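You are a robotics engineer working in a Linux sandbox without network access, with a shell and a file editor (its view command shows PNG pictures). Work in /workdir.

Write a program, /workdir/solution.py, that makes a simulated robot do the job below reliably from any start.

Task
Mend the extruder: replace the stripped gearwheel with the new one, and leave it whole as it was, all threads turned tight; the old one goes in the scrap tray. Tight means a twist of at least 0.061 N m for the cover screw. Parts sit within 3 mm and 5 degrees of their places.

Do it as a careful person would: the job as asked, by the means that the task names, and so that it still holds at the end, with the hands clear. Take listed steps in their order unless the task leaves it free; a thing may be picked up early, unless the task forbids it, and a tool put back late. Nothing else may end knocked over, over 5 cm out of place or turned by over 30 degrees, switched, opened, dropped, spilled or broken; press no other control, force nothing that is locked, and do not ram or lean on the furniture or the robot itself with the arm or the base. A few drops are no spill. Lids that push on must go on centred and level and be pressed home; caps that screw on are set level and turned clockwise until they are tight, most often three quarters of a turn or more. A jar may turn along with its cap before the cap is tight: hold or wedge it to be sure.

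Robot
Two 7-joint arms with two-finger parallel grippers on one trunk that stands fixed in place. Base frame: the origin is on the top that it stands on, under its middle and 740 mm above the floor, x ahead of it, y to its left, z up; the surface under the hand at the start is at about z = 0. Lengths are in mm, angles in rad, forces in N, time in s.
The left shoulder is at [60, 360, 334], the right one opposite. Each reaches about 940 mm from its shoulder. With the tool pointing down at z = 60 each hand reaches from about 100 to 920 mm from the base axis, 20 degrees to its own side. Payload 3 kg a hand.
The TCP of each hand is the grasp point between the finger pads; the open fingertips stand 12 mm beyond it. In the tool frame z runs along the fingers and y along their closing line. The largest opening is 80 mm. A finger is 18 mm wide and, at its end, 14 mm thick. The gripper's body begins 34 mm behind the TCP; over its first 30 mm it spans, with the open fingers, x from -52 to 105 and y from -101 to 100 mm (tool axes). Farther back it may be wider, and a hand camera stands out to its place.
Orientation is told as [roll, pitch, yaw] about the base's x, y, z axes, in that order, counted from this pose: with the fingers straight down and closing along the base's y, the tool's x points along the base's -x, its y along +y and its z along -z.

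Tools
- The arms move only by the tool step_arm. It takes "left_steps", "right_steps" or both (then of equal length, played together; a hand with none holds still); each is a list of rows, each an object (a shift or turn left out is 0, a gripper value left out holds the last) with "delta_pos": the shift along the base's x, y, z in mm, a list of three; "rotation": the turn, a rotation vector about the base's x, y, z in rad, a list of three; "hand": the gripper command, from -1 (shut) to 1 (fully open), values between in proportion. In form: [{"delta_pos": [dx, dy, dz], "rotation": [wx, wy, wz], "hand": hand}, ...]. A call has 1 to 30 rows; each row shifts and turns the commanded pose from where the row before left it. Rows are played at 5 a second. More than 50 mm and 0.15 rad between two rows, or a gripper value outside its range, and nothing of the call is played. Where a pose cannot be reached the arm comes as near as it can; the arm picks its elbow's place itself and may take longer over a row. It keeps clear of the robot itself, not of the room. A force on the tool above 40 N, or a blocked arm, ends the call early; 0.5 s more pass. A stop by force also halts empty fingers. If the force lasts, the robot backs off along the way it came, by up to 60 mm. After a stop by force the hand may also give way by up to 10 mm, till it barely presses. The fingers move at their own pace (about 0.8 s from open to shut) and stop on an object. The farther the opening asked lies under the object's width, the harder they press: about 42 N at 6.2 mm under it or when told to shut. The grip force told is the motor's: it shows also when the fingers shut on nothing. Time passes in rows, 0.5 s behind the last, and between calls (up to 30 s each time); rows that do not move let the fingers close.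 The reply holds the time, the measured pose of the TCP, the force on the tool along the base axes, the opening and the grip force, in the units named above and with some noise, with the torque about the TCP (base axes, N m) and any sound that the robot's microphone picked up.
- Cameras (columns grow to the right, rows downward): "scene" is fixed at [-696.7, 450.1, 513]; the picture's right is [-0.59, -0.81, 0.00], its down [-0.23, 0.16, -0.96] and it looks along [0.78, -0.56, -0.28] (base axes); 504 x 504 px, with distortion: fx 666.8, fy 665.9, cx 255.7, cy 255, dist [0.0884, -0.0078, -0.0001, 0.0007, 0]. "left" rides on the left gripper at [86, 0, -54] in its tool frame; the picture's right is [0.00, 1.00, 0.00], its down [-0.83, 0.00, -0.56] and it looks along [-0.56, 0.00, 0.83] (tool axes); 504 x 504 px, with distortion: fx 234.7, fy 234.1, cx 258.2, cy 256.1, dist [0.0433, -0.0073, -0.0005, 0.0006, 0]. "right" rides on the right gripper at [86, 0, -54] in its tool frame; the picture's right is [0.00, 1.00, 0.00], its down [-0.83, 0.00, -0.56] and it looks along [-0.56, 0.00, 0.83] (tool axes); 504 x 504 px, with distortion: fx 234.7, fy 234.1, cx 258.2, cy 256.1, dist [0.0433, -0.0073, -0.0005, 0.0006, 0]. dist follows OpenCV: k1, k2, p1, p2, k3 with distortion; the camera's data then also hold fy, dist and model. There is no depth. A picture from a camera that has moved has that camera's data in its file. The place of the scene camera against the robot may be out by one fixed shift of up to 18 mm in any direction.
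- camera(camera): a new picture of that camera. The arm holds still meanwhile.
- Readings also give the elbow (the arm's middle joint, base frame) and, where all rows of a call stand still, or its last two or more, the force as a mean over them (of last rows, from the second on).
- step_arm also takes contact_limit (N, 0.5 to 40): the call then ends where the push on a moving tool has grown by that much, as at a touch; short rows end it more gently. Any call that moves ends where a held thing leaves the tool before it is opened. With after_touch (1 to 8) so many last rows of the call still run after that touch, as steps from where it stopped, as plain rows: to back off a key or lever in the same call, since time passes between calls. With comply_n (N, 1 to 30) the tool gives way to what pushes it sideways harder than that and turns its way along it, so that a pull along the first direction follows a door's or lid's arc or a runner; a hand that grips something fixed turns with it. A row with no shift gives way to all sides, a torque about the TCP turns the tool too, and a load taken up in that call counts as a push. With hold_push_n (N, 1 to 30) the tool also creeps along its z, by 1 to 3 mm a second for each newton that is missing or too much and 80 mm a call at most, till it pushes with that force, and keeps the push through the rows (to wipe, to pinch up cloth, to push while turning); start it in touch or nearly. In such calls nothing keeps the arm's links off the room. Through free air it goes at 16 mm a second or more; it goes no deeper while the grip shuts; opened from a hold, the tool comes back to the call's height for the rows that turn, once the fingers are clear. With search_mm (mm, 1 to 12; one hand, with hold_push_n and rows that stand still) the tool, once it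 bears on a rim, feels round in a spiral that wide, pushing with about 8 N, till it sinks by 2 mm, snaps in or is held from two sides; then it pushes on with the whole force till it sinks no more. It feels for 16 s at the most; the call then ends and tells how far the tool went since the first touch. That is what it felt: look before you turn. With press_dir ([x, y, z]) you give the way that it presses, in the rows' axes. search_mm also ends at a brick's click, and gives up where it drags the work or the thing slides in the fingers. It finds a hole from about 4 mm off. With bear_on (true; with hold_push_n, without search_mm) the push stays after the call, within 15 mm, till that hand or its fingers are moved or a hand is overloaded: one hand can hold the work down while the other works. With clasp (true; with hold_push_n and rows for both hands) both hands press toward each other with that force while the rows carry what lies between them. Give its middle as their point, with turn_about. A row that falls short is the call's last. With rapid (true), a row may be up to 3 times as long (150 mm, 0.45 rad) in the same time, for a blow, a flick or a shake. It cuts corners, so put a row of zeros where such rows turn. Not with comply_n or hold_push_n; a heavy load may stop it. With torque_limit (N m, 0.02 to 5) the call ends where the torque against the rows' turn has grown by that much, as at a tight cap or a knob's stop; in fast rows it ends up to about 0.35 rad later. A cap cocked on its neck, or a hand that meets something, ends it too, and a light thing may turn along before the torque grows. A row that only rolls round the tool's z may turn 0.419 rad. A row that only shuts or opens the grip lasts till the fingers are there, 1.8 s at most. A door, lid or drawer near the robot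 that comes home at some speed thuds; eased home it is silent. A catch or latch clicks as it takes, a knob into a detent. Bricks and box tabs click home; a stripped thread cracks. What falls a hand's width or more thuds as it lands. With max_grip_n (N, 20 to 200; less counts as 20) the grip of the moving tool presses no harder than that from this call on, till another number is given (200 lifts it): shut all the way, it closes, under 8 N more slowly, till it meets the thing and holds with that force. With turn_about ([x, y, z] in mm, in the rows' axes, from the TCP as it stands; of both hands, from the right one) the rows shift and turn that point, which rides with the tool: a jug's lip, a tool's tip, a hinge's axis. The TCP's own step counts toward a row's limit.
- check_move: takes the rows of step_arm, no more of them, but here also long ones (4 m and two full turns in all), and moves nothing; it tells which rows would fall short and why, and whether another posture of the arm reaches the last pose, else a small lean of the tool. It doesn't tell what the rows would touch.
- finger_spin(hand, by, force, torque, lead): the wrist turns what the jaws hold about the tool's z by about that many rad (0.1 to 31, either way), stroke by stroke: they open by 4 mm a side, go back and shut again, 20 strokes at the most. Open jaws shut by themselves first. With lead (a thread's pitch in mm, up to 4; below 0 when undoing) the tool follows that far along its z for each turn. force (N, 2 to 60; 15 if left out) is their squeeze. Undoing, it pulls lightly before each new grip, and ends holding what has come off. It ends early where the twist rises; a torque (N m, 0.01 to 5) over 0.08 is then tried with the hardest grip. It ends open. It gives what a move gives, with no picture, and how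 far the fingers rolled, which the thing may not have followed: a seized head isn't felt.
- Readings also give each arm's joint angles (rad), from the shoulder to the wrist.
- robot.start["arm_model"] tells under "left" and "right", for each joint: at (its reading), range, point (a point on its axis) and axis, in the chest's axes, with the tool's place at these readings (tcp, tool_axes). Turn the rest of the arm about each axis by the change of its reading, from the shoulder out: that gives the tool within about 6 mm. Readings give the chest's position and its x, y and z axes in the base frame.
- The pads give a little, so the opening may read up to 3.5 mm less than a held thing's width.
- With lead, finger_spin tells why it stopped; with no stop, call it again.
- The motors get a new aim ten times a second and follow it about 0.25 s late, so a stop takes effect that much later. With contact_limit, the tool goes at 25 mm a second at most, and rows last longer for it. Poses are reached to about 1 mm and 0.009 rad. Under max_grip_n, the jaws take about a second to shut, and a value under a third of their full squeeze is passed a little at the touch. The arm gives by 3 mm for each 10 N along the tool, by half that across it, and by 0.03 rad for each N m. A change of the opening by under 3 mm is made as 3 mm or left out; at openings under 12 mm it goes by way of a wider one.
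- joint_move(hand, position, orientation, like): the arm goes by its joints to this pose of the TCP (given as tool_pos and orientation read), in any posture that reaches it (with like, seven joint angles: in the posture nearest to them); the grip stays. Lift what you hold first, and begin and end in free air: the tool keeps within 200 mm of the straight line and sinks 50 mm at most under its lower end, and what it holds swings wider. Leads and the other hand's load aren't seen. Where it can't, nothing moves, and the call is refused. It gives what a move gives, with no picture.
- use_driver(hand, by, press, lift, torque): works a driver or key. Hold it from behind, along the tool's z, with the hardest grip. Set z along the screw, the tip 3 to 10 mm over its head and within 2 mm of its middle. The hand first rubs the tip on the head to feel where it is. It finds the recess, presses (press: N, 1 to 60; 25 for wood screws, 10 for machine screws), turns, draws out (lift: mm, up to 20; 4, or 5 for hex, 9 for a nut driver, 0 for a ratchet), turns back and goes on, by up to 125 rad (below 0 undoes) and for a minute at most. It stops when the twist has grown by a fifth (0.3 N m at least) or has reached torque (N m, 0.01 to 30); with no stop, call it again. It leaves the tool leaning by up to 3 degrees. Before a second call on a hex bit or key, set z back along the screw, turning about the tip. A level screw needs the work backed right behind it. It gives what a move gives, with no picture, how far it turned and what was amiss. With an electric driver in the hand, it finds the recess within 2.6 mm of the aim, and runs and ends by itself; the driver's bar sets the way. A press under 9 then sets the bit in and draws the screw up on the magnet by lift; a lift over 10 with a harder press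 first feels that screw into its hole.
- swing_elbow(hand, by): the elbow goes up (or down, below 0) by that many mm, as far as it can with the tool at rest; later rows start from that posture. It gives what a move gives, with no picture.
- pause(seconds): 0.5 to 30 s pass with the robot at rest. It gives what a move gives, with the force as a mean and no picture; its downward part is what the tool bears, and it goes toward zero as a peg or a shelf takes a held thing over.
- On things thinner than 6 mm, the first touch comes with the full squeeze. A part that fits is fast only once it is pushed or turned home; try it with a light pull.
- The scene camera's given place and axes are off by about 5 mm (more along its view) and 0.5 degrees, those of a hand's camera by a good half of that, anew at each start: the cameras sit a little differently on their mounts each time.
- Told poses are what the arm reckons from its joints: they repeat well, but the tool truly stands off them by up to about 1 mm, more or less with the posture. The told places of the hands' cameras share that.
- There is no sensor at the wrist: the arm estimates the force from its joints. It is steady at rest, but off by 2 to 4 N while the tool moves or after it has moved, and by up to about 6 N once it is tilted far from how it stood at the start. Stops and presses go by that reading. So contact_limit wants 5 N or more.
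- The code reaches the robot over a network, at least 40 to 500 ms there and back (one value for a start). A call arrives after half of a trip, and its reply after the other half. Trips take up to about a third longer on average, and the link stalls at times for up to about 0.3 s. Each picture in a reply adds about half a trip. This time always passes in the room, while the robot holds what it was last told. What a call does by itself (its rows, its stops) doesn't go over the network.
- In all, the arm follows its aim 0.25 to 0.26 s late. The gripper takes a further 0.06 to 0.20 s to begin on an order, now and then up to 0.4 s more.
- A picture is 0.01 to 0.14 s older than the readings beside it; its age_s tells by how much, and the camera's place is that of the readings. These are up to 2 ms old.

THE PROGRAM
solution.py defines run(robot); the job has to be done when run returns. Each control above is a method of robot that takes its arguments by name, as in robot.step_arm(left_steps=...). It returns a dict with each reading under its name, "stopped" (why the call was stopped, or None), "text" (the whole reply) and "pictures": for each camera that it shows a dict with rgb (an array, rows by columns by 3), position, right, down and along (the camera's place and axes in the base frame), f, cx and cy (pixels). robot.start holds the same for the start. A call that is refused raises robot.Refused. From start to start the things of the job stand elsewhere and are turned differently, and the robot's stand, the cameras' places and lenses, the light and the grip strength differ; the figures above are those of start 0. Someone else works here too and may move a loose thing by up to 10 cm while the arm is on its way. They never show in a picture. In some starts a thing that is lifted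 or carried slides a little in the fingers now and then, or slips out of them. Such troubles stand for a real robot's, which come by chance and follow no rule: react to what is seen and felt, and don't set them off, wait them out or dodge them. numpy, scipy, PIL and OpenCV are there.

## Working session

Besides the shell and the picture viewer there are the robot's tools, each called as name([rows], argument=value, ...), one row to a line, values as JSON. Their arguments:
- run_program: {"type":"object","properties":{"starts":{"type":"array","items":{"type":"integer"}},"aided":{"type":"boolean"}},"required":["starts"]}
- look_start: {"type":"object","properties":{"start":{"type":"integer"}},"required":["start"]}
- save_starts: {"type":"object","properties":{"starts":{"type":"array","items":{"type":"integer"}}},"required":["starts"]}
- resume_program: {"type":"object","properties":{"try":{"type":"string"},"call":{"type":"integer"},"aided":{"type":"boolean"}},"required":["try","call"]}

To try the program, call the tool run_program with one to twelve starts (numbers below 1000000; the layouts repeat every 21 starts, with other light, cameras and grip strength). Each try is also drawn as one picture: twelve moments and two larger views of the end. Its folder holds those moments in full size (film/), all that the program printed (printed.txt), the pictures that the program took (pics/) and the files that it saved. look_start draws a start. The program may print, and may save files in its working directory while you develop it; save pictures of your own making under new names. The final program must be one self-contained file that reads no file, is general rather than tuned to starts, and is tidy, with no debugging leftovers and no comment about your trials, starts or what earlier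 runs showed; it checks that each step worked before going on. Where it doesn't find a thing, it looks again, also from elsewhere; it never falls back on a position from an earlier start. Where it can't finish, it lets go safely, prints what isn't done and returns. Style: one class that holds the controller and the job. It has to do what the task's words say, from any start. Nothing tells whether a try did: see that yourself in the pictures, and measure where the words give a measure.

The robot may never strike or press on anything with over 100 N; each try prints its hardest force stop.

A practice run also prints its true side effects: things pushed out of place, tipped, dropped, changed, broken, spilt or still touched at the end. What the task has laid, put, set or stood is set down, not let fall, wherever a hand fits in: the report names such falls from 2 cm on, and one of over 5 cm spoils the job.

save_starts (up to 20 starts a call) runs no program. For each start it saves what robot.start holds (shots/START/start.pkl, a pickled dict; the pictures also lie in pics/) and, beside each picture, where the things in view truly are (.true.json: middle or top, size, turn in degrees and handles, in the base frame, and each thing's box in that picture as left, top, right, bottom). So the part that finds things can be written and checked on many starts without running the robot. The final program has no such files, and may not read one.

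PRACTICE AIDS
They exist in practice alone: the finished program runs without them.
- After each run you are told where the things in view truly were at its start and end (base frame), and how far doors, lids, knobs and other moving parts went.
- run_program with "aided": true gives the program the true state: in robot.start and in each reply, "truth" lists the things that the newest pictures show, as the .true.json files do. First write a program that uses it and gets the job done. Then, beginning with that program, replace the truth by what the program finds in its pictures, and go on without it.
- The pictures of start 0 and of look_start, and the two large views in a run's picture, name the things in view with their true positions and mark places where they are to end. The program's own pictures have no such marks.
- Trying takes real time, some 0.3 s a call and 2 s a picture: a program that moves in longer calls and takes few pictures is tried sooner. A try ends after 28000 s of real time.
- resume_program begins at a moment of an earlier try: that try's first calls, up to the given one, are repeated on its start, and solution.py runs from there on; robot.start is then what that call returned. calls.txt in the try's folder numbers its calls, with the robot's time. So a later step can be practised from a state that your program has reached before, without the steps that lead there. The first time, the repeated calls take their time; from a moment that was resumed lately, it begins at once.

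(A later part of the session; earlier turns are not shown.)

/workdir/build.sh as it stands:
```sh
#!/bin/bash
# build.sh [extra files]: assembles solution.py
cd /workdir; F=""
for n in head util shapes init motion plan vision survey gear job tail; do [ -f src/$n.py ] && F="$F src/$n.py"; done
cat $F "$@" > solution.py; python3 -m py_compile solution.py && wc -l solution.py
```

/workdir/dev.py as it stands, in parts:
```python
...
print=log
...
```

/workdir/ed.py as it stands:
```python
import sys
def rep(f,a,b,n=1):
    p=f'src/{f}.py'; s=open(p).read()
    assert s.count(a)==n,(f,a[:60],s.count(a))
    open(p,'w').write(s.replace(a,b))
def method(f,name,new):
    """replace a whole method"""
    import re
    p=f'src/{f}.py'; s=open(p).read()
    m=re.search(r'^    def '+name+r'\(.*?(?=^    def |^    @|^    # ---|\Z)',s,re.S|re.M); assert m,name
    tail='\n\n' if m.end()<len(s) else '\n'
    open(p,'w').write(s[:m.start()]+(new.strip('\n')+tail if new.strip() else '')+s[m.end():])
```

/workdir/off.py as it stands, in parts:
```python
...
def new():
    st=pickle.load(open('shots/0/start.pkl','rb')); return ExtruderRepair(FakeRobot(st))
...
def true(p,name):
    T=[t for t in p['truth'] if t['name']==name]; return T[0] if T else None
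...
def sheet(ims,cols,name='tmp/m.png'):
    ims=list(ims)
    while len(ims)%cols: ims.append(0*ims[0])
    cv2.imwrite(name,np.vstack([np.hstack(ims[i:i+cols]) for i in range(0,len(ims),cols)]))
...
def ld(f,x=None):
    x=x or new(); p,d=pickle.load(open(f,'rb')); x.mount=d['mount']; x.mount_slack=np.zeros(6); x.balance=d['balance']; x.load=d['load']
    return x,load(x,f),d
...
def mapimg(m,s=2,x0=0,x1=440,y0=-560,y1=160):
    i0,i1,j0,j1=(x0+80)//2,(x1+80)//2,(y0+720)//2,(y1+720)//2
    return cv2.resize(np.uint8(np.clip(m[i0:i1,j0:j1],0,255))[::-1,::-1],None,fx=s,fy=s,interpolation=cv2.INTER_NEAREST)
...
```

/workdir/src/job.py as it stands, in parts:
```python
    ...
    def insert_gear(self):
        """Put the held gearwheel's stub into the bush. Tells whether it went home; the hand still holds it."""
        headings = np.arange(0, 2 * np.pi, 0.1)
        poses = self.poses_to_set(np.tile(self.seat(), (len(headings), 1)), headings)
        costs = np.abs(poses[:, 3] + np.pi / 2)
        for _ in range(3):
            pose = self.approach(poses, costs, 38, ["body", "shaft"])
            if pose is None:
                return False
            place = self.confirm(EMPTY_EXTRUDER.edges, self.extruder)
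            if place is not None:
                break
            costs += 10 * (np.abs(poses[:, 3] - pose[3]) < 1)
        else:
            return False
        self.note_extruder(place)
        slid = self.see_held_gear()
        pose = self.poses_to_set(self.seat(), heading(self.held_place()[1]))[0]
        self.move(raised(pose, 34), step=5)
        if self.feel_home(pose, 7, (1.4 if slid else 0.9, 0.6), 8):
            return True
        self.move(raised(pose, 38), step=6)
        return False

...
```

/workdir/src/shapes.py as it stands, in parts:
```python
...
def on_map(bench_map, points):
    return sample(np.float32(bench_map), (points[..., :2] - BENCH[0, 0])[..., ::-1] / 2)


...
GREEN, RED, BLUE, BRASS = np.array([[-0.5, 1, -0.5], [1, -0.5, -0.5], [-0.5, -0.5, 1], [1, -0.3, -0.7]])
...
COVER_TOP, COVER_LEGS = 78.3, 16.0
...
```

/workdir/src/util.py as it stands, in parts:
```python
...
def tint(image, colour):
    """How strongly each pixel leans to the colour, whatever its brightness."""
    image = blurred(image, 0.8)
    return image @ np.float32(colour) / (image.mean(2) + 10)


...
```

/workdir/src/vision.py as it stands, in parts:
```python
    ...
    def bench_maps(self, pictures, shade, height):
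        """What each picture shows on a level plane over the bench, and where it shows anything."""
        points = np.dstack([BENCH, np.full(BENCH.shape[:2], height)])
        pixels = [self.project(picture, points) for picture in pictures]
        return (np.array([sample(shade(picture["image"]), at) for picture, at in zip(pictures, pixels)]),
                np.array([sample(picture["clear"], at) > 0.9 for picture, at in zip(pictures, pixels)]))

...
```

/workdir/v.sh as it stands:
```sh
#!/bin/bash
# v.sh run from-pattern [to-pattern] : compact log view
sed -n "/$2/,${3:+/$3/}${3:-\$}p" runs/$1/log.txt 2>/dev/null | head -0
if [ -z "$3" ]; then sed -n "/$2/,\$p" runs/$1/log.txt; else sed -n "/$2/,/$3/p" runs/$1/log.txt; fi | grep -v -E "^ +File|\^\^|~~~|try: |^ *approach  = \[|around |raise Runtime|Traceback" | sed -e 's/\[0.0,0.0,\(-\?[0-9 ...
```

```bash
cd /workdir && W=170 ./v.sh 036_start60 '> lift_off_cover' '> scrap_old' | head -30; echo; W=170 ./v.sh 036_start60 '> fit_new_gear' | grep -v -E "^\[|fit_gear|^!" | head -90
```

```text
> lift_off_cover t=246.4 
> grip_cover t=246.4 
pic16 t=253.4 [252.8,-203.5,101.6,-1.56,0] w=56.3
fit = (<[252.5,-204.3,78.3] -89.5> [0.77]) 
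lower ([252.53,-204.3,75.8,-1.56,0]) = -0.20 
hold = True 
grip_cover = True 
pic17 t=262.1 [252.2,-204.1,103.9,-1.56,0] w=39.3 cov[252,-204,99]y-90t0 scr[252,-178,104]y-51t0 scr[253,-231,104]y103t0
fit = (<[252.6,-204.5,106.8] [-0.2,-0.3,-89.7]> [0.52]) 
fit = (<[252.6,-204.3,107.0] [-0.2,-0.2,-89.8]> [0.51]) 
fit = (<[252.6,-204.5,106.9] [-0.2,-0.3,-89.8]> [0.52]) 
fit = (<[252.6,-201.8,98.4] [-1.0,3.7,-89.4]> [0.06]) 
fit = (<[253.0,-203.1,78.3] -89.5> [0.65]) 
fit = (<[252.2,-203.4,106.3] -89.4> [0]) 
cover_has_sunk () = False 
lift_off_cover = True 
> set_aside t=262.1 
pic18 t=268.6 [141.4,-162.6,37.1,0.02,0] w=38.8 cov[141,-163,20]y1t1 scr[114,-164,25]y40t1 scr[168,-161,26]y-166t1
fit = (<[141.8,-161.9,40.1] [-0.5,-0.1,0.7]> [0.01]) 
fit = (<[144.3,-163.0,43.3] [-3.4,0.2,1.5]> [0.06]) 
fit = (<[141.0,-162.3,28.6] [0.8,-0.6,1.4]> [0.54]) 
fit = (<[141.1,-162.3,28.6] [0.8,-0.6,1.4]> [0.54]) 
! t=273.2 step_arm {'stopped': "stopped in row 17 (left hand): touch"} [141.9, -162.2, 24.7] [-1.0, -0.8, 2.4]
lower ([141.49,-162.62,24.75,0.02,0.01] 8 12) = -0.05 
set_aside = <[141.4,-162.0,16.2] [0.7,-0.2,1.6]> 
> scrap_old_gear t=276.1 

> fit_new_gear t=380.7 
pic32 t=403.9 [232.6,-210.2,106.3,-2.8,0.2] w=37.5
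fit = (<[252.8,-204.1,78.3] -90.1> [0.58]) 
> survey t=403.9 
pic33 t=409.7 [290.2,-60.0,379.7,0,0.45] w=37.5
pic34 t=412.7 [299.9,-300.2,344.9,0,0.35] w=37.5
pic35 t=419.1 [259.9,-180.2,379.7,-3.1,0.35] w=37.5
fit = (<[454.2,-207.4,78.3] 67.4> [0.11,0,0.2]) 
fit = (<[452.5,-206.9,78.3] -101.3> [0.12,0,0.18]) 
fit = (<[253.0,-203.1,78.3] 90.2> [0.61,0.56,0.55]) 
fit = (<[253.0,-203.2,78.3] -89.8> [0.67,0.71,0.63]) 
search = <[253.0,-203.2,78.3] -89.8> 
pic36 t=425.1 [251.7,-235.0,101.7,-1.6,0.4] w=37.5
fit = (<[252.7,-203.7,78.3] -89.8> [0.83]) 
> find_gear t=425.1 (new gearwheel)
pic37 t=428.1 [305.5,-360.2,69.3,-1.6,0] w=37.5
pic38 t=430.3 [306.3,-349.3,70.0,-1.6,-0.2] w=37.5
brownness = 0.06768127 
> grip_gear t=430.3 
pic39 t=440.0 [306.5,-350.0,48.1,-0.2,0] w=37.5
lower ([306.43,-349.66,20.69,-0.2,0]) = -0.09 
hold = True 
pic40 t=446.1 [306.6,-350.0,20.3,-0.2,0] w=24.4
sight_held_gear = [-0.83,9.42,-0.02,1.87] 
grip_gear = True cpu 6
> insert_gear t=449.9 
pic41 t=454.7 [253.1,-209.0,104.3,-1.58,0] w=24.4 new[253,-209,100]y116t1
fit = (<[252.7,-203.9,78.3] -89.7> [0.75]) 
pic42 t=454.7 [253.1,-209.0,104.3,-1.58,0] w=24.4
sight_held_gear = [-1.62,10.21,0.03,1.74] 
> feel_home t=456.9 
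lower ([252.79,-209.13,66.11,-1.58,0] 2 11) = 0.19 
feel_home = True 
insert_gear = True 
pic43 t=469.6 [251.4,-235.8,101.3,-1.59,0.4] w=37.4 new[252,-209,62]y116t0
fit = (<[252.5,-203.8,78.3] -89.7> [0.77]) 
> find_gear t=469.6 (new gearwheel)
pic44 t=471.7 [251.4,-250.8,99.0,-1.6,0.6] w=37.4
pic45 t=474.4 [252.3,-219.2,115.1,-1.6,0] w=37.4
joint_move t=484.0 [0.789, -0.304, -2.356]
pic46 t=489.9 [211.4,-207.4,99.5,-3.2,0.6] w=37.4
pic47 t=492.9 [254.0,-208.8,116.7,-3.2,-0.2] w=37.4
brownness = 0.042164788 
> put_on_cover t=492.9 
pic48 t=510.6 [230.5,-203.0,106.3,-3.2,0.2] w=37.4
fit = (<[252.9,-203.7,78.3] -89.5> [0.42]) 
> survey t=510.6 
pic49 t=517.3 [289.9,-60.2,380.3,0,0.45] w=37.4
pic50 t=520.3 [299.9,-299.9,345.1,0,0.35] w=37.4
pic51 t=526.7 [259.9,-180.2,380.1,-3.1,0.35] w=37.4
fit = (<[453.6,-208.3,78.3] 67.9> [0.11,0,0.22]) 
fit = (<[453.3,-209.0,78.3] -110.7> [0.11,0,0.18]) 
fit = (<[252.9,-203.6,78.3] 90.3> [0.66,0.7,0.5]) 
fit = (<[252.9,-203.6,78.3] -89.7> [0.66,0.7,0.5]) 
search = <[252.9,-203.6,78.3] -89.7> 
pic52 t=532.0 [252.5,-235.6,101.2,-1.6,0.4] w=37.4
fit = (<[252.5,-203.9,78.3] -89.9> [0.77]) 
> find_cover t=532.0 
pic53 t=535.3 [140.8,-183.4,70.9,-1.6,0.2] w=37.4
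pic54 t=539.8 [131.2,-161.4,74.3,-3.2,0] w=37.4
fit = (<[141.6,-161.9,15.6] [-0.8,0.4,1.6]> [0.9,0.54]) 
fit = (<[141.7,-161.9,15.5] [1.1,-0.9,-178.4]> [0.75,0.43]) 
> grip_cover t=539.8 
pic55 t=550.1 [141.8,-161.6,39.2,0.02,0] w=56.4
fit = (<[142.3,-161.7,15.6] [-0.8,0.4,1.3]> [0.65]) 
lower ([142.3,-161.71,13.1,0.02,0]) = -0.00 
hold = True 
grip_cover = True 
pic56 t=556.7 [142.2,-161.7,33.0,0.02,0] w=39.3 cov[141,-162,28]y1t0 scr[115,-163,33]y40t0 scr[169,-161,33]y-166t0
fit = (<[142.5,-161.8,36.0] [-0.4,-0.2,1.7]> [0.38]) 
fit = (<[141.5,-161.7,36.5] [-0.1,-0.1,1.7]> [0.38]) 
fit = (<[142.0,-161.8,36.3] [-0.2,-0.1,1.8]> [0.38]) 
fit = (<[136.4,-162.6,24.1] [-3.7,5.5,0.2]> [0.23]) 
cover_has_sunk () = False 
pic57 t=561.6 [252.2,-203.7,103.1,-1.58,0] w=39.3 cov[252,-203,98]y-90t0 scr[252,-177,103]y-51t0 scr[252,-230,103]y103t0
fit = (<[251.9,-204.0,106.0] [-0.2,-0.3,-89.9]> [0.48]) 
fit = (<[251.9,-204.1,105.9] [-0.2,-0.4,-89.9]> [0.48]) 
fit = (<[252.6,-202.8,104.5] [-0.7,-3.8,-91.5]> [0.32]) 
fit = (<[252.2,-198.6,95.4] [0.3,-2.4,-90.2]> [0.04]) 
> feel_home t=563.2 
lower ([252.88,-203.56,75.42,-1.58,0.01] 2 9) = 6.98 
lower ([252.68,-203.16,75.42,-1.58,0.01] 2 9) = 2.18 
feel_home = True 
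> tighten_screws t=576.5 
> turn_screw t=576.5 (0 -6.50)
pic58 t=583.4 [252.9,-177.3,114.2,0.6,0] w=16.3 new[253,-208,62]y116t0 cov[253,-203,70]y-90t0 scr[253,-176,80]y-49t0 scr[253,-230,80]y103t0 bod[253,-203,37]y-90t0
fit = (<[252.6,-202.6,78.3] -90.1> [0.83]) 
lower ([252.7,-175.58,96.7,0.6,0]) = -0.10 
pic59 t=665.9 [254.0,-202.6,137.6,-3.2,-0.2] w=15.8 new[252,-206,62]y115t0 cov[252,-202,70]y-91t0 scr[253,-175,75]y49t0 scr[252,-229,80]y102t0 bod[252,-202,37]y-91t0
fit = (<[252.6,-201.3,78.3] -90.9> [0.73]) 
```

```bash
cd /workdir && python3 - <<'EOF'
from ed import *
rep('job','(1.4 if slid else 0.9, 0.6), 8)','(1.4 if slid else 0.9, 0.7), 10)')
EOF
./build.sh dev.py
```

```text
1641 solution.py
```

run_program(starts=[87,58,44,68,73,61,63,51], aided=true)

```text
start 87: the program ran to its end; ended at 837 s after 483 calls; force stops 0; side effects: none; picture: runs/037_start87/film.png
truly, at the start (base frame, mm): gearwheel middle [39.0, -180.0, 16.0], turned 84.0 degrees; extruder cover middle [203.0, -155.0, 70.0], turned -90.0 degrees; cover screw middle [203.0, -128.0, 75.0], turned -90.0 degrees; cover screw middle [203.0, -182.0, 75.0], turned -90.0 degrees; stripped gearwheel middle [203.0, -160.0, 62.0], turned -90.0 degrees; scrap top [198.0, -5.0, 4.0], turned -90.0 degrees; extruder leaflet middle [450.0, -171.0, 133.0], turned -87.0 degrees; red hex driver middle [265.0, -379.0, 78.0], turned -85.0 degrees; mailer leaflet middle [504.0, -710.0, 133.0], turned -90.0 degrees; light switch rocker middle [684.0, -700.0, 453.0], turned to 7.0 degrees (shut -7.0, open 7.0); brown mailer left lid wing middle [226.0, -602.0, 2.0], turned to 0.0 degrees (shut 90.0, open 0.0); brown mailer tuck flap middle [310.0, -710.0, 2.0], turned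 to -0.0 degrees (shut 90.0, open 0.0); brown mailer lid middle [225.0, -710.0, 2.0], turned to -0.0 degrees (shut 90.0, open 0.0); tool stand middle [227.0, -336.0, 23.0], turned -85.0 degrees
truly, at the end (base frame, mm): gearwheel middle [203.0, -160.0, 62.0], turned 46.0 degrees; extruder cover middle [203.0, -155.0, 70.0], turned -90.0 degrees; cover screw middle [203.0, -128.0, 75.0], turned 89.0 degrees; cover screw middle [203.0, -182.0, 75.0], turned 38.0 degrees; stripped gearwheel middle [198.0, -5.0, 20.0], turned -64.0 degrees; scrap top [198.0, -5.0, 4.0], turned -90.0 degrees; extruder body middle [203.0, -155.0, 37.0], turned -90.0 degrees; scrap tray middle [198.0, -5.0, 13.0], turned -90.0 degrees; extruder leaflet middle [450.0, -171.0, 133.0], turned -87.0 degrees; fan grille middle [208.0, 155.0, 16.0], turned -90.0 degrees; red hex driver middle [265.0, -379.0, 78.0], turned -85.0 degrees; brown mailer right inner wall middle [45.0, -902.0, 2.0], turned to 0.0 degrees (shut 90.0, open 0.0); brown mailer right wall top middle [45.0, -870.0, 2.0], turned to 0.0 degrees (shut 90.0, open 0.0); blue pulley middle [175.0, -918.0, 10.0], turned -90.0 degrees; tool stand middle [227.0, -336.0, 23.0], turned -85.0 degrees; brown mailer right outer wall middle [45.0, -837.0, 2.0], turned to 0.0 degrees (shut 90.0, open 0.0)
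truly, parts that move: light switch rocker turns from -7 (shut) to 7 (open) degrees: 7 at the start, 7 to 7 on the way, 7 at the end; brown mailer left lid wing turns from 90 (shut) to 0 (open) degrees: 0 at the start, 0 to 0 on the way, 0 at the end; brown mailer tuck flap turns from 90 (shut) to 0 (open) degrees: -0 at the start, -0 to -0 on the way, -0 at the end; brown mailer lid turns from 90 (shut) to 0 (open) degrees: -0 at the start, -0 to -0 on the way, -0 at the end; brown mailer left inner wall turns from 90 (shut) to 0 (open) degrees: 0 at the start, 0 to 0 on the way, 0 at the end; brown mailer left wall top turns from 90 (shut) to 0 (open) degrees: 0 at the start, 0 to 0 on the way, 0 at the end; brown mailer left back ear turns from 90 (shut) to 0 (open) degrees: 0 at the start, 0 to 0 on the way, 0 at the end; brown mailer left outer wall turns from 90 (shut) to 0 (open) degrees: 0 at the start, 0 to 0 on the way, 0 at the end

start 58: the program ran to its end; ended at 93 s after 59 calls; force stops 0; side effects: none; picture: runs/037_start58/film.png
truly, at the start (base frame, mm): gearwheel middle [251.0, -416.0, 16.0], turned -156.0 degrees; extruder cover middle [253.0, -305.0, 70.0], turned -90.0 degrees; cover screw middle [253.0, -278.0, 75.0], turned -90.0 degrees; cover screw middle [253.0, -332.0, 75.0], turned -90.0 degrees; stripped gearwheel middle [253.0, -310.0, 62.0], turned -90.0 degrees; scrap top [248.0, -155.0, 4.0], turned -90.0 degrees; blue hex driver middle [363.0, -10.0, 83.0], turned -90.0 degrees; extruder leaflet middle [503.0, -312.0, 133.0], turned -102.0 degrees; red hex driver middle [183.0, -527.0, 78.0], turned -97.0 degrees; extruder body middle [253.0, -305.0, 37.0], turned -90.0 degrees; print head leaflet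 middle [532.0, 235.0, 133.0], turned -90.0 degrees; fan grille middle [258.0, 5.0, 16.0], turned -90.0 degrees; scrap tray middle [248.0, -155.0, 13.0], turned -90.0 degrees; tool stand middle [155.0, -477.0, 23.0], turned -97.0 degrees
truly, at the end (base frame, mm): gearwheel middle [251.0, -416.0, 16.0], turned -156.0 degrees; extruder cover middle [253.0, -305.0, 70.0], turned -90.0 degrees; cover screw middle [253.0, -278.0, 75.0], turned -90.0 degrees; cover screw middle [253.0, -332.0, 75.0], turned -90.0 degrees; stripped gearwheel middle [253.0, -310.0, 62.0], turned -90.0 degrees; scrap top [248.0, -155.0, 4.0], turned -90.0 degrees; blue hex driver middle [363.0, -10.0, 83.0], turned -90.0 degrees; fan grille middle [258.0, 5.0, 16.0], turned -90.0 degrees; scrap tray middle [248.0, -155.0, 13.0], turned -90.0 degrees; cowl screw middle [253.0, 79.0, 17.0], turned -90.0 degrees; cowl screw middle [253.0, 121.0, 17.0], turned -90.0 degrees; front cowl middle [345.0, 105.0, 15.0], turned -90.0 degrees; extruder body middle [253.0, -305.0, 37.0], turned -90.0 degrees; extruder leaflet middle [503.0, -312.0, 133.0], turned -102.0 degrees; print head jig middle [308.0, 235.0, 33.0], turned -90.0 degrees; print head board middle [308.0, 235.0, 26.0], turned -90.0 degrees

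start 44: the program ran to its end; ended at 572 s after 382 calls; force stops 0; side effects: ex base was pushed out of place; ex base was dropped, not set down; picture: runs/037_start44/film.png
truly, at the start (base frame, mm): gearwheel middle [339.0, -247.0, 16.0], turned 176.0 degrees; extruder cover middle [253.0, -405.0, 70.0], turned -90.0 degrees; cover screw middle [253.0, -378.0, 75.0], turned -90.0 degrees; cover screw middle [253.0, -432.0, 75.0], turned -90.0 degrees; stripped gearwheel middle [253.0, -410.0, 62.0], turned -90.0 degrees; scrap top [248.0, -255.0, 4.0], turned -90.0 degrees; blue hex driver middle [363.0, -110.0, 83.0], turned -90.0 degrees; print head leaflet middle [532.0, 135.0, 133.0], turned -90.0 degrees; front cowl middle [345.0, 5.0, 15.0], turned -90.0 degrees; red hex driver middle [204.0, -612.0, 78.0], turned -70.0 degrees; brown mailer left inner wall middle [95.0, -768.0, 2.0], turned to 0.0 degrees (shut 90.0, open 0.0); brown mailer left wall top middle [95.0, -800.0, 2.0], turned to 0.0 degrees (shut 90.0, open 0.0); brown mailer left outer wall middle [95.0, -832.0, 2.0], turned to 0.0 degrees (shut 90.0, open 0.0); cowl screw middle [253.0, -21.0, 17.0], turned -90.0 degrees; brown mailer left front ear middle [6.0, -838.0, 2.0], turned to -0.0 degrees (shut 90.0, open 0.0); cowl screw middle [253.0, 21.0, 17.0], turned -90.0 degrees
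truly, at the end (base frame, mm): extruder cover middle [301.0, -61.0, 93.0], turned 141.0 degrees; cover screw middle [232.0, -168.0, 3.0], turned 109.0 degrees; cover screw middle [281.0, -43.0, 99.0], turned 167.0 degrees; stripped gearwheel middle [239.0, -226.0, 20.0], turned 122.0 degrees; scrap top [238.0, -226.0, 4.0], turned -83.0 degrees; blue hex driver middle [363.0, -110.0, 83.0], turned -90.0 degrees; extruder body middle [281.0, -69.0, 56.0], turned 101.0 degrees; fan grille middle [241.0, -122.0, 15.0], turned -70.0 degrees; cowl screw middle [253.0, 21.0, 17.0], turned -90.0 degrees; front cowl middle [338.0, 24.0, 15.0], turned -105.0 degrees; scrap tray middle [238.0, -226.0, 13.0], turned -83.0 degrees; print head jig middle [308.0, 135.0, 33.0], turned -90.0 degrees; print head board middle [308.0, 135.0, 26.0], turned -90.0 degrees; print head leaflet middle [532.0, 135.0, 133.0], turned -90.0 degrees; hotend middle [341.0, 275.0, 20.0], turned -90.0 degrees; extruder leaflet middle [475.0, -424.0, 133.0], turned -92.0 degrees
truly, parts that move: brown mailer left inner wall turns from 90 (shut) to 0 (open) degrees: 0 at the start, 0 to 0 on the way, 0 at the end; brown mailer left wall top turns from 90 (shut) to 0 (open) degrees: 0 at the start, 0 to 0 on the way, 0 at the end; brown mailer left outer wall turns from 90 (shut) to 0 (open) degrees: 0 at the start, 0 to 0 on the way, 0 at the end; brown mailer left front ear turns from 90 (shut) to 0 (open) degrees: -0 at the start, -0 to -0 on the way, -0 at the end

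start 68: the program ran to its end; ended at 749 s after 461 calls; force stops 0; side effects: none; picture: runs/037_start68/film.png
truly, at the start (base frame, mm): gearwheel middle [149.0, -101.0, 16.0], turned 83.0 degrees; extruder cover middle [253.0, -205.0, 70.0], turned -90.0 degrees; cover screw middle [253.0, -178.0, 75.0], turned -90.0 degrees; cover screw middle [253.0, -232.0, 75.0], turned -90.0 degrees; scrap top [248.0, -55.0, 4.0], turned -90.0 degrees; red hex driver middle [220.0, -423.0, 78.0], turned -115.0 degrees; purple knob middle [225.0, -551.0, 10.0], turned -75.0 degrees; brown mailer left lid wing middle [276.0, -652.0, 2.0], turned to 0.0 degrees (shut 90.0, open 0.0); extruder leaflet middle [443.0, -240.0, 133.0], turned -97.0 degrees; mailer leaflet middle [554.0, -760.0, 133.0], turned -90.0 degrees; tool stand middle [210.0, -368.0, 23.0], turned -115.0 degrees; brown mailer left back ear middle [184.0, -638.0, 2.0], turned to 0.0 degrees (shut 90.0, open 0.0); brown mailer tuck flap middle [360.0, -760.0, 2.0], turned to -0.0 degrees (shut 90.0, open 0.0); brown mailer lid middle [275.0, -760.0, 2.0], turned to -0.0 degrees (shut 90.0, open 0.0); extruder body middle [253.0, -205.0, 37.0], turned -90.0 degrees; print head leaflet middle [532.0, 335.0, 133.0], turned -90.0 degrees
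truly, at the end (base frame, mm): gearwheel middle [253.0, -209.0, 62.0], turned 78.0 degrees; extruder cover middle [253.0, -204.0, 70.0], turned -90.0 degrees; cover screw middle [253.0, -177.0, 75.0], turned 75.0 degrees; cover screw middle [253.0, -231.0, 75.0], turned -96.0 degrees; scrap tray middle [248.0, -55.0, 13.0], turned -90.0 degrees; extruder body middle [253.0, -204.0, 37.0], turned -90.0 degrees; extruder leaflet middle [443.0, -240.0, 133.0], turned -97.0 degrees; red hex driver middle [220.0, -423.0, 78.0], turned -115.0 degrees; brown mailer right inner wall middle [95.0, -952.0, 2.0], turned to 0.0 degrees (shut 90.0, open 0.0); brown mailer right wall top middle [95.0, -920.0, 2.0], turned to 0.0 degrees (shut 90.0, open 0.0); tool stand middle [210.0, -368.0, 23.0], turned -115.0 degrees; brown mailer right front ear middle [6.0, -882.0, 2.0], turned to -0.0 degrees (shut 90.0, open 0.0); brown mailer right outer wall middle [95.0, -887.0, 2.0], turned to 0.0 degrees (shut 90.0, open 0.0); blue pulley middle [225.0, -968.0, 10.0], turned -90.0 degrees; brown mailer right back ear middle [185.0, -882.0, 2.0], turned to 0.0 degrees (shut 90.0, open 0.0); brown mailer front wall middle [5.0, -760.0, 2.0], turned to 0.0 degrees (shut 90.0, open 0.0)
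truly, parts that move: brown mailer left lid wing turns from 90 (shut) to 0 (open) degrees: 0 at the start, 0 to 0 on the way, 0 at the end; brown mailer left back ear turns from 90 (shut) to 0 (open) degrees: 0 at the start, 0 to 0 on the way, 0 at the end; brown mailer tuck flap turns from 90 (shut) to 0 (open) degrees: -0 at the start, -0 to -0 on the way, -0 at the end; brown mailer lid turns from 90 (shut) to 0 (open) degrees: -0 at the start, -0 to -0 on the way, -0 at the end; brown mailer left inner wall turns from 90 (shut) to 0 (open) degrees: 0 at the start, 0 to 0 on the way, 0 at the end; brown mailer left wall top turns from 90 (shut) to 0 (open) degrees: 0 at the start, 0 to 0 on the way, 0 at the end; brown mailer right front ear turns from 90 (shut) to 0 (open) degrees: -0 at the start, -0 to -0 on the way, -0 at the end; brown mailer front wall turns from 90 (shut) to 0 (open) degrees: 0 at the start, 0 to 0 on the way, 0 at the end

start 73: the program ran to its end; ended at 89 s after 59 calls; force stops 0; side effects: none; picture: runs/037_start73/film.png
truly, at the start (base frame, mm): gearwheel middle [119.0, -107.0, 16.0], turned -108.0 degrees; extruder cover middle [253.0, -205.0, 70.0], turned -90.0 degrees; scrap top [248.0, -55.0, 4.0], turned -90.0 degrees; extruder leaflet middle [475.0, -227.0, 133.0], turned -101.0 degrees; red hex driver middle [238.0, -429.0, 78.0], turned -101.0 degrees; blue hex driver middle [363.0, 90.0, 83.0], turned -90.0 degrees; mailer leaflet middle [554.0, -760.0, 133.0], turned -90.0 degrees; purple knob middle [225.0, -551.0, 10.0], turned -75.0 degrees; brown mailer left lid wing middle [276.0, -652.0, 2.0], turned to 0.0 degrees (shut 90.0, open 0.0); brown mailer tuck flap middle [360.0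, -760.0, 2.0], turned to -0.0 degrees (shut 90.0, open 0.0); tool stand middle [214.0, -378.0, 23.0], turned -101.0 degrees; brown mailer lid middle [275.0, -760.0, 2.0], turned to -0.0 degrees (shut 90.0, open 0.0)
truly, at the end (base frame, mm): gearwheel middle [119.0, -107.0, 16.0], turned -108.0 degrees; extruder cover middle [253.0, -205.0, 70.0], turned -90.0 degrees; cover screw middle [253.0, -178.0, 75.0], turned -90.0 degrees; cover screw middle [253.0, -232.0, 75.0], turned -90.0 degrees; scrap top [248.0, -55.0, 4.0], turned -90.0 degrees; blue hex driver middle [363.0, 90.0, 83.0], turned -90.0 degrees; scrap tray middle [248.0, -55.0, 13.0], turned -90.0 degrees; extruder body middle [253.0, -205.0, 37.0], turned -90.0 degrees; fan grille middle [258.0, 105.0, 16.0], turned -90.0 degrees; extruder leaflet middle [475.0, -227.0, 133.0], turned -101.0 degrees; cowl screw middle [253.0, 179.0, 17.0], turned -90.0 degrees; front cowl middle [345.0, 205.0, 15.0], turned -90.0 degrees; cowl screw middle [253.0, 221.0, 17.0], turned -90.0 degrees; red hex driver middle [238.0, -429.0, 78.0], turned -101.0 degrees; tool stand middle [214.0, -378.0, 23.0], turned -101.0 degrees
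truly, parts that move: brown mailer left lid wing turns from 90 (shut) to 0 (open) degrees: 0 at the start, 0 to 0 on the way, 0 at the end; brown mailer tuck flap turns from 90 (shut) to 0 (open) degrees: -0 at the start, -0 to -0 on the way, -0 at the end; brown mailer lid turns from 90 (shut) to 0 (open) degrees: -0 at the start, -0 to -0 on the way, -0 at the end; brown mailer left inner wall turns from 90 (shut) to 0 (open) degrees: 0 at the start, 0 to 0 on the way, 0 at the end

start 61: the program ran to its end; ended at 1226 s after 853 calls; force stops 0; side effects: none; picture: runs/037_start61/film.png
truly, at the start (base frame, mm): gearwheel middle [315.0, -410.0, 16.0], turned -10.0 degrees; extruder cover middle [253.0, -305.0, 70.0], turned -90.0 degrees; cover screw middle [253.0, -278.0, 75.0], turned -90.0 degrees; cover screw middle [253.0, -332.0, 75.0], turned -90.0 degrees; stripped gearwheel middle [253.0, -310.0, 62.0], turned -90.0 degrees; scrap top [248.0, -155.0, 4.0], turned -90.0 degrees; blue hex driver middle [363.0, -10.0, 83.0], turned -90.0 degrees; red hex driver middle [204.0, -519.0, 78.0], turned -104.0 degrees; extruder leaflet middle [474.0, -306.0, 133.0], turned -88.0 degrees; print head leaflet middle [532.0, 235.0, 133.0], turned -90.0 degrees; purple knob middle [225.0, -651.0, 10.0], turned -75.0 degrees; front cowl middle [345.0, 105.0, 15.0], turned -90.0 degrees; brown mailer left lid wing middle [276.0, -752.0, 2.0], turned to 0.0 degrees (shut 90.0, open 0.0); tool stand middle [183.0, -466.0, 23.0], turned -104.0 degrees; mailer leaflet middle [554.0, -860.0, 133.0], turned -90.0 degrees; fan grille middle [258.0, 5.0, 16.0], turned -90.0 degrees
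truly, at the end (base frame, mm): gearwheel middle [253.0, -310.0, 62.0], turned 101.0 degrees; extruder cover middle [253.0, -305.0, 70.0], turned -91.0 degrees; cover screw middle [253.0, -278.0, 75.0], turned 77.0 degrees; cover screw middle [252.0, -332.0, 75.0], turned -120.0 degrees; stripped gearwheel middle [248.0, -156.0, 20.0], turned 128.0 degrees; scrap top [248.0, -155.0, 4.0], turned -90.0 degrees; blue hex driver middle [363.0, -10.0, 83.0], turned -90.0 degrees; fan grille middle [258.0, 5.0, 16.0], turned -90.0 degrees; scrap tray middle [248.0, -155.0, 13.0], turned -90.0 degrees; cowl screw middle [253.0, 79.0, 17.0], turned -90.0 degrees; cowl screw middle [253.0, 121.0, 17.0], turned -90.0 degrees; front cowl middle [345.0, 105.0, 15.0], turned -90.0 degrees; extruder body middle [253.0, -305.0, 37.0], turned -90.0 degrees; extruder leaflet middle [474.0, -306.0, 133.0], turned -88.0 degrees; print head jig middle [308.0, 235.0, 33.0], turned -90.0 degrees; print head board middle [308.0, 235.0, 26.0], turned -90.0 degrees
truly, parts that move: brown mailer left lid wing turns from 90 (shut) to 0 (open) degrees: 0 at the start, 0 to 0 on the way, 0 at the end; brown mailer left inner wall turns from 90 (shut) to 0 (open) degrees: 0 at the start, 0 to 0 on the way, 0 at the end; brown mailer left wall top turns from 90 (shut) to 0 (open) degrees: 0 at the start, 0 to 0 on the way, 0 at the end

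start 63: the program ran to its end; ended at 430 s after 296 calls; force stops 0; side effects: none; picture: runs/037_start63/film.png
truly, at the start (base frame, mm): gearwheel middle [137.0, -228.0, 16.0], turned -177.0 degrees; extruder cover middle [253.0, -305.0, 70.0], turned -90.0 degrees; cover screw middle [253.0, -278.0, 75.0], turned -90.0 degrees; cover screw middle [253.0, -332.0, 75.0], turned -90.0 degrees; stripped gearwheel middle [253.0, -310.0, 62.0], turned -90.0 degrees; scrap top [248.0, -155.0, 4.0], turned -90.0 degrees; red hex driver middle [205.0, -515.0, 78.0], turned -78.0 degrees; extruder leaflet middle [467.0, -303.0, 133.0], turned -84.0 degrees; extruder body middle [253.0, -305.0, 37.0], turned -90.0 degrees; print head leaflet middle [532.0, 235.0, 133.0], turned -90.0 degrees; tool stand middle [163.0, -477.0, 23.0], turned -78.0 degrees; front cowl middle [345.0, 105.0, 15.0], turned -90.0 degrees; purple knob middle [225.0, -651.0, 10.0], turned -75.0 degrees; scrap tray middle [248.0, -155.0, 13.0], turned -90.0 degrees; fan grille middle [258.0, 5.0, 16.0], turned -90.0 degrees
truly, at the end (base frame, mm): gearwheel middle [137.0, -228.0, 16.0], turned -177.0 degrees; extruder cover middle [185.0, -52.0, 9.0], turned -62.0 degrees; cover screw middle [172.0, -28.0, 13.0], turned 53.0 degrees; cover screw middle [197.0, -76.0, 14.0], turned 37.0 degrees; stripped gearwheel middle [253.0, -309.0, 62.0], turned -90.0 degrees; scrap top [248.0, -155.0, 4.0], turned -90.0 degrees; fan grille middle [258.0, 5.0, 16.0], turned -90.0 degrees; scrap tray middle [248.0, -155.0, 13.0], turned -90.0 degrees; extruder body middle [253.0, -304.0, 37.0], turned -90.0 degrees; extruder leaflet middle [467.0, -303.0, 133.0], turned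 -84.0 degrees; print head board middle [308.0, 235.0, 26.0], turned -90.0 degrees
truly, parts that move: brown mailer left inner wall turns from 90 (shut) to 0 (open) degrees: 0 at the start, 0 to 0 on the way, 0 at the end; brown mailer left wall top turns from 90 (shut) to 0 (open) degrees: 0 at the start, 0 to 0 on the way, 0 at the end; brown mailer left back ear turns from 90 (shut) to 0 (open) degrees: 0 at the start, 0 to 0 on the way, 0 at the end; brown mailer left lid wing turns from 90 (shut) to 0 (open) degrees: 0 at the start, 0 to 0 on the way, 0 at the end; brown mailer left outer wall turns from 90 (shut) to 0 (open) degrees: 0 at the start, 0 to 0 on the way, 0 at the end

start 51: the program ran to its end; ended at 939 s after 536 calls; force stops 0; side effects: none; picture: runs/037_start51/film.png
truly, at the start (base frame, mm): gearwheel middle [282.0, -164.0, 16.0], turned -180.0 degrees; extruder cover middle [203.0, -155.0, 70.0], turned -90.0 degrees; cover screw middle [203.0, -128.0, 75.0], turned -90.0 degrees; cover screw middle [203.0, -182.0, 75.0], turned -90.0 degrees; stripped gearwheel middle [203.0, -160.0, 62.0], turned -90.0 degrees; scrap top [198.0, -5.0, 4.0], turned -90.0 degrees; red hex driver middle [229.0, -364.0, 78.0], turned -85.0 degrees; extruder leaflet middle [421.0, -198.0, 133.0], turned -90.0 degrees; tool stand middle [192.0, -321.0, 23.0], turned -85.0 degrees; purple knob middle [175.0, -501.0, 10.0], turned -75.0 degrees; blue hex driver middle [313.0, 140.0, 83.0], turned -90.0 degrees; brown mailer left lid wing middle [226.0, -602.0, 2.0], turned to 0.0 degrees (shut 90.0, open 0.0); mailer leaflet middle [504.0, -710.0, 133.0], turned -90.0 degrees; brown mailer tuck flap middle [310.0, -710.0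, 2.0], turned to -0.0 degrees (shut 90.0, open 0.0); extruder body middle [203.0, -155.0, 37.0], turned -90.0 degrees; brown mailer lid middle [225.0, -710.0, 2.0], turned to -0.0 degrees (shut 90.0, open 0.0)
truly, at the end (base frame, mm): gearwheel middle [203.0, -160.0, 62.0], turned -155.0 degrees; extruder cover middle [203.0, -155.0, 70.0], turned -90.0 degrees; cover screw middle [203.0, -128.0, 75.0], turned 95.0 degrees; cover screw middle [203.0, -182.0, 75.0], turned 127.0 degrees; stripped gearwheel middle [197.0, -5.0, 20.0], turned -68.0 degrees; scrap top [198.0, -5.0, 4.0], turned -90.0 degrees; blue hex driver middle [313.0, 140.0, 83.0], turned -90.0 degrees; extruder body middle [203.0, -155.0, 37.0], turned -90.0 degrees; extruder leaflet middle [421.0, -198.0, 133.0], turned -90.0 degrees; scrap tray middle [198.0, -5.0, 13.0], turned -90.0 degrees; fan grille middle [208.0, 155.0, 16.0], turned -90.0 degrees; red hex driver middle [229.0, -364.0, 78.0], turned -85.0 degrees; brown mailer right inner wall middle [45.0, -902.0, 2.0], turned to 0.0 degrees (shut 90.0, open 0.0); brown mailer right wall top middle [45.0, -870.0, 2.0], turned to 0.0 degrees (shut 90.0, open 0.0); tool stand middle [192.0, -321.0, 23.0], turned -85.0 degrees; blue pulley middle [175.0, -918.0, 10.0], turned -90.0 degrees
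truly, parts that move: brown mailer left lid wing turns from 90 (shut) to 0 (open) degrees: 0 at the start, 0 to 0 on the way, 0 at the end; brown mailer tuck flap turns from 90 (shut) to 0 (open) degrees: -0 at the start, -0 to -0 on the way, -0 at the end; brown mailer lid turns from 90 (shut) to 0 (open) degrees: -0 at the start, -0 to -0 on the way, -0 at the end; brown mailer left inner wall turns from 90 (shut) to 0 (open) degrees: 0 at the start, 0 to 0 on the way, 0 at the end; brown mailer left wall top turns from 90 (shut) to 0 (open) degrees: 0 at the start, 0 to 0 on the way, 0 at the end; brown mailer left outer wall turns from 90 (shut) to 0 (open) degrees: 0 at the start, 0 to 0 on the way, 0 at the end; brown mailer right inner wall turns from 90 (shut) to 0 (open) degrees: 0 at the start, 0 to 0 on the way, 0 at the end; brown mailer left back ear turns from 90 (shut) to 0 (open) degrees: 0 at the start, 0 to 0 on the way, 0 at the end
```

```bash
cd /workdir; python3 dg.py 037 | cut -c1-330; W=170 ./v.sh 037_start58 '> find_ex' | head -32
```

```text
037_start44 survey survey shift_extruder gripC approach=None weak0.52 
  take_off_cover@87 ts(0 7.10) ref ref ref ref [4.0,-0.3] ts(1 7.10) weak0.53 [4.4,5.0] survey lift_offC gripC ref ref approach=None weak0.43 weak0.17 weak0.17 weak0.09 weak0.12 weak0.47 weak0.02 set_aside weak0.47 weak0.46 weak0.46 weak0.09 t12.7 
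  scrap_old_gear@342 weak0.58 survey find grip put_in_tray ref t25.3 find 
  fit_new_gear@411 find grip insert feel_home find 
  put_on_cover@468 findC gripC approach=None weak0.43 weak0.44 weak0.11 weak0.09 weak0.21 weak0.21 weak0.21 weak0.12 feel_home 
  tighten_screws@503 ts(0 -6.50) weak0.11 weak0.06 survey search=None weak0.0 weak0.0 survey search=None weak0.0 Stopped, as the extruder is no longer to be found. Not done: tightening the screws, setting the extruder back in its place. 
  withdraw@568 END 382 571.9
037_start51 survey 
  take_off_cover@41 ts(0 7.10) [4.2,-0.1] ts(1 7.10) weak0.53 [4.3,4.3] survey lift_offC gripC weak0.0 set_aside weak0.51 weak0.51 weak0.32 weak0.06 t13.5 
  scrap_old_gear@286 find grip g1.54 put_in_tray t24.6 find 
  fit_new_gear@341 find g0.28 g0.44 g0.34 g0.47 survey g0.67 grip g1.34 g1.42 g1.18 set_aside g1.45 t17.7 find ref g0.88 grip g0.93 set_aside g0.99 t18.9 find grip insert feel_home t66.7 find 
  put_on_cover@556 findC ref gripC weak0.52 weak0.51 weak0.34 weak0.06 feel_home t79.9 t75.7 t75.7 
  tighten_screws@605 ts(0 -6.50) [-0.1,3.9] ts(1 -6.50) [-0.2,-0.3] ts(1 -1.00) TQ ts(0 -1.00) TQ [0.3,0.1] shift_extruder gripC The extruder is mended. 
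  withdraw@936 END 536 938.7
037_start58 survey search=None survey search=None survey search=None survey Stopped, as the extruder was not found. Not done: finding the extruder, taking off the cover, scrapping the stripped gearwheel, fitting the new gearwheel, putti 
  withdraw@88 END 59 93.0
037_start61 survey 
  take_off_cover@42 ts(0 7.10) [4.6,0.4] ts(1 6.60) ref ref ref ref [4.3,4.2] survey lift_offC gripC weak0.57 weak0.57 weak0.0 set_aside t15.0 
  scrap_old_gear@348 find grip g1.23 put_in_tray t24.3 find 
  fit_new_gear@404 find grip insert feel_home find 
  put_on_cover@466 findC gripC feel_home t80.2 t78.1 
  tighten_screws@510 ts(0 -6.50) [0.3,4.5] ts(1 -6.50) ref {'stopped': 'stopped in row 1 (left hand): the held thing left the tool; the commanded pose} weak0.26 weak0.23 survey [0.3,1.0] ts(1 -2.25) ref TQ ts(0 -1.37) ref ref ref ref weak0.54 TQ [0.2,0.1] shift_extruder gripC ref ref ref ref ref ref approach=None weak0.54 The ex
  withdraw@1222 END 853 1225.4
037_start63 survey 
  take_off_cover@37 ts(0 7.10) weak0.59 [5.2,0.9] ts(1 5.98) ref ref ref ref weak0.47 [4.8,4.6] survey lift_offC gripC weak0.31 weak0.31 weak0.21 weak0.22 weak0.0 set_aside {'stopped': 'stopped in row 17 (left hand): the held thing left the tool; the commanded pos} approach=None findC survey gripC t21.2 approach=None grip_cover=
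  withdraw@427 END 296 429.5
037_start68 survey 
  take_off_cover@39 ts(0 7.10) [4.2,0.3] ts(1 6.72) weak0.44 [4.3,4.6] survey lift_offC gripC weak0.59 weak0.0 set_aside weak0.5 weak0.5 weak0.5 weak0.11 t13.4 
  scrap_old_gear@267 find grip put_in_tray t25.5 find 
  fit_new_gear@320 find grip insert feel_home t67.1 t67.1 find 
  put_on_cover@383 findC gripC weak0.53 weak0.53 weak0.53 weak0.13 weak0.57 weak0.58 feel_home t75.8 t75.8 
  tighten_screws@418 ts(0 -6.50) [-0.1,4.2] ts(1 -6.50) [0.1,-0.1] ts(1 -1.00) TQ ts(0 -1.12) TQ [0.2,0.1] shift_extruder gripC The extruder is mended. 
  withdraw@746 END 461 748.8
037_start73 survey search=None survey search=None survey search=None survey Stopped, as the extruder was not found. Not done: finding the extruder, taking off the cover, scrapping the stripped gearwheel, fitting the new gearwheel, putti 
  withdraw@84 END 59 88.5
037_start87 survey 
  take_off_cover@40 ts(0 7.10) [4.4,0.1] ts(1 6.98) weak0.52 [4.4,4.5] survey lift_offC gripC weak0.0 set_aside weak0.4 weak0.4 weak0.11 weak0.23 t13.2 
  scrap_old_gear@279 find grip g1.36 put_in_tray t24.9 find 
  fit_new_gear@334 find grip insert feel_home t74.2 t73.5 t74.7 t67.9 t67.9 find 
  put_on_cover@447 findC gripC weak0.34 weak0.34 weak0.16 weak0.21 feel_home t75.9 t75.9 
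  tighten_screws@489 ts(0 -6.50) [0,4.1] ts(1 -6.50) [0,-0.3] ts(1 -1.00) TQ ts(0 -1.00) TQ [0,0.1] shift_extruder gripC The extruder is mended. 
  withdraw@834 END 483 836.9
> find_extruder t=8.1 
> survey t=8.1 
pic1 t=10.7 [290.2,-59.7,379.6,0,0.45] w=79.9 new[251,-416,16]y-156t0 cov[253,-305,70]y-90t0 scr[253,-278,75]y-90t0 scr[253,-332,75]y-90t0 old[253,-310,62]y-90t0 tra[248,
pic2 t=13.6 [299.9,-299.5,345.4,0,0.35] w=79.9 drv[183,-527,78]y-97t1
pic3 t=19.8 [259.5,-180.2,379.8,-3.1,0.35] w=79.9
search = None 
> survey t=19.8 
pic4 t=26.0 [290.5,-369.5,349.9,-1.6,0] w=79.9
pic5 t=30.0 [329.7,39.4,379.9,-0.8,0.3] w=79.9
pic6 t=32.5 [290.0,-59.8,380.0,0,0.45] w=79.9
pic7 t=35.7 [299.9,-299.7,345.2,0,0.35] w=79.9
pic8 t=41.8 [259.6,-179.8,379.8,-3.1,0.35] w=79.9
fit = (<[190.6,-584.9,78.3] 65.2> [0.2,0,0,0.11,0.1]) 
fit = (<[190.5,-585.2,78.3] -114.7> [0.2,0,0,0.11,0.1]) 
search = None 
> survey t=41.8 
pic9 t=49.3 [290.6,-370.2,349.7,-1.6,0] w=79.9
pic10 t=53.4 [329.5,39.7,380.1,-0.79,0.3] w=79.9
pic11 t=56.0 [290.0,-60.3,379.9,0.01,0.45] w=79.9
pic12 t=58.8 [300.6,-299.5,344.6,0,0.35] w=79.9
pic13 t=64.9 [259.9,-180.6,380.8,-3.09,0.35] w=79.9
fit = (<[191.0,-586.9,78.3] 62.5> [0.18,0,0,0.12,0.06]) 
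fit = (<[191.2,-587.2,78.3] -115.6> [0.2,0,0,0.09,0.02]) 
search = None 
> survey t=64.9 
pic14 t=72.4 [290.3,-369.9,349.8,-1.59,0] w=79.9
pic15 t=76.5 [329.9,40.2,380.0,-0.79,0.3] w=79.9
pic16 t=79.1 [290.3,-60.4,380.5,0.01,0.45] w=79.9
pic17 t=81.8 [299.4,-300.0,344.7,0.01,0.35] w=79.9
pic18 t=88.0 [259.8,-180.1,380.6,-3.09,0.35] w=79.9
Stopped, as the extruder was not found. Not done: finding the extruder, taking off the cover, scrapping the stripped gearwheel, fitting the new gearwheel, putting on the 
> withdraw t=88.0 
```

```bash
cd /workdir && cat > t11.py <<'EOF'
exec(open('off.py').read())
ims=[];ms=[]
for r in ('037_start58','037_start73','037_start44'):
    x=new(); P=[ld(f'runs/{r}/p00{n}_survey.pkl',x)[1] for n in (1,2,3)]
    for p in P: ims.append(cv2.resize(p['rgb'][...,::-1],(420,420)))
    maps,shown=x.bench_maps(P,lambda im:tint(im,GREEN),COVER_TOP); c=true(P[0],'extruder cover')['centre']
    print(r,'balance',x.balance,'tint at cover',[on_map(m,np.array([[[c[0]+10,c[1]+12]]]))[0,0].round(2) for m in maps])
    mask=((maps>0.2)|~shown).all(0)&shown.any(0)
    ims.append(cv2.cvtColor(cv2.resize(mapimg(np.where(shown,maps,9).min(0)*400+mask*100,1,0,440,-480,-40),(420,420)),cv2.COLOR_GRAY2BGR))
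sheet(ims,4)
EOF
python3 t11.py
```

```text
037_start58 balance [1. 1. 1.] tint at cover [np.float32(0.46), np.float32(0.7), np.float32(0.65)]
037_start73 balance [0.97 1.   1.04] tint at cover [np.float32(0.43), np.float32(0.58), np.float32(0.59)]
037_start44 balance [1.04 1.   0.97] tint at cover [np.float32(0.6), np.float32(0.72), np.float32(0.46)]
```

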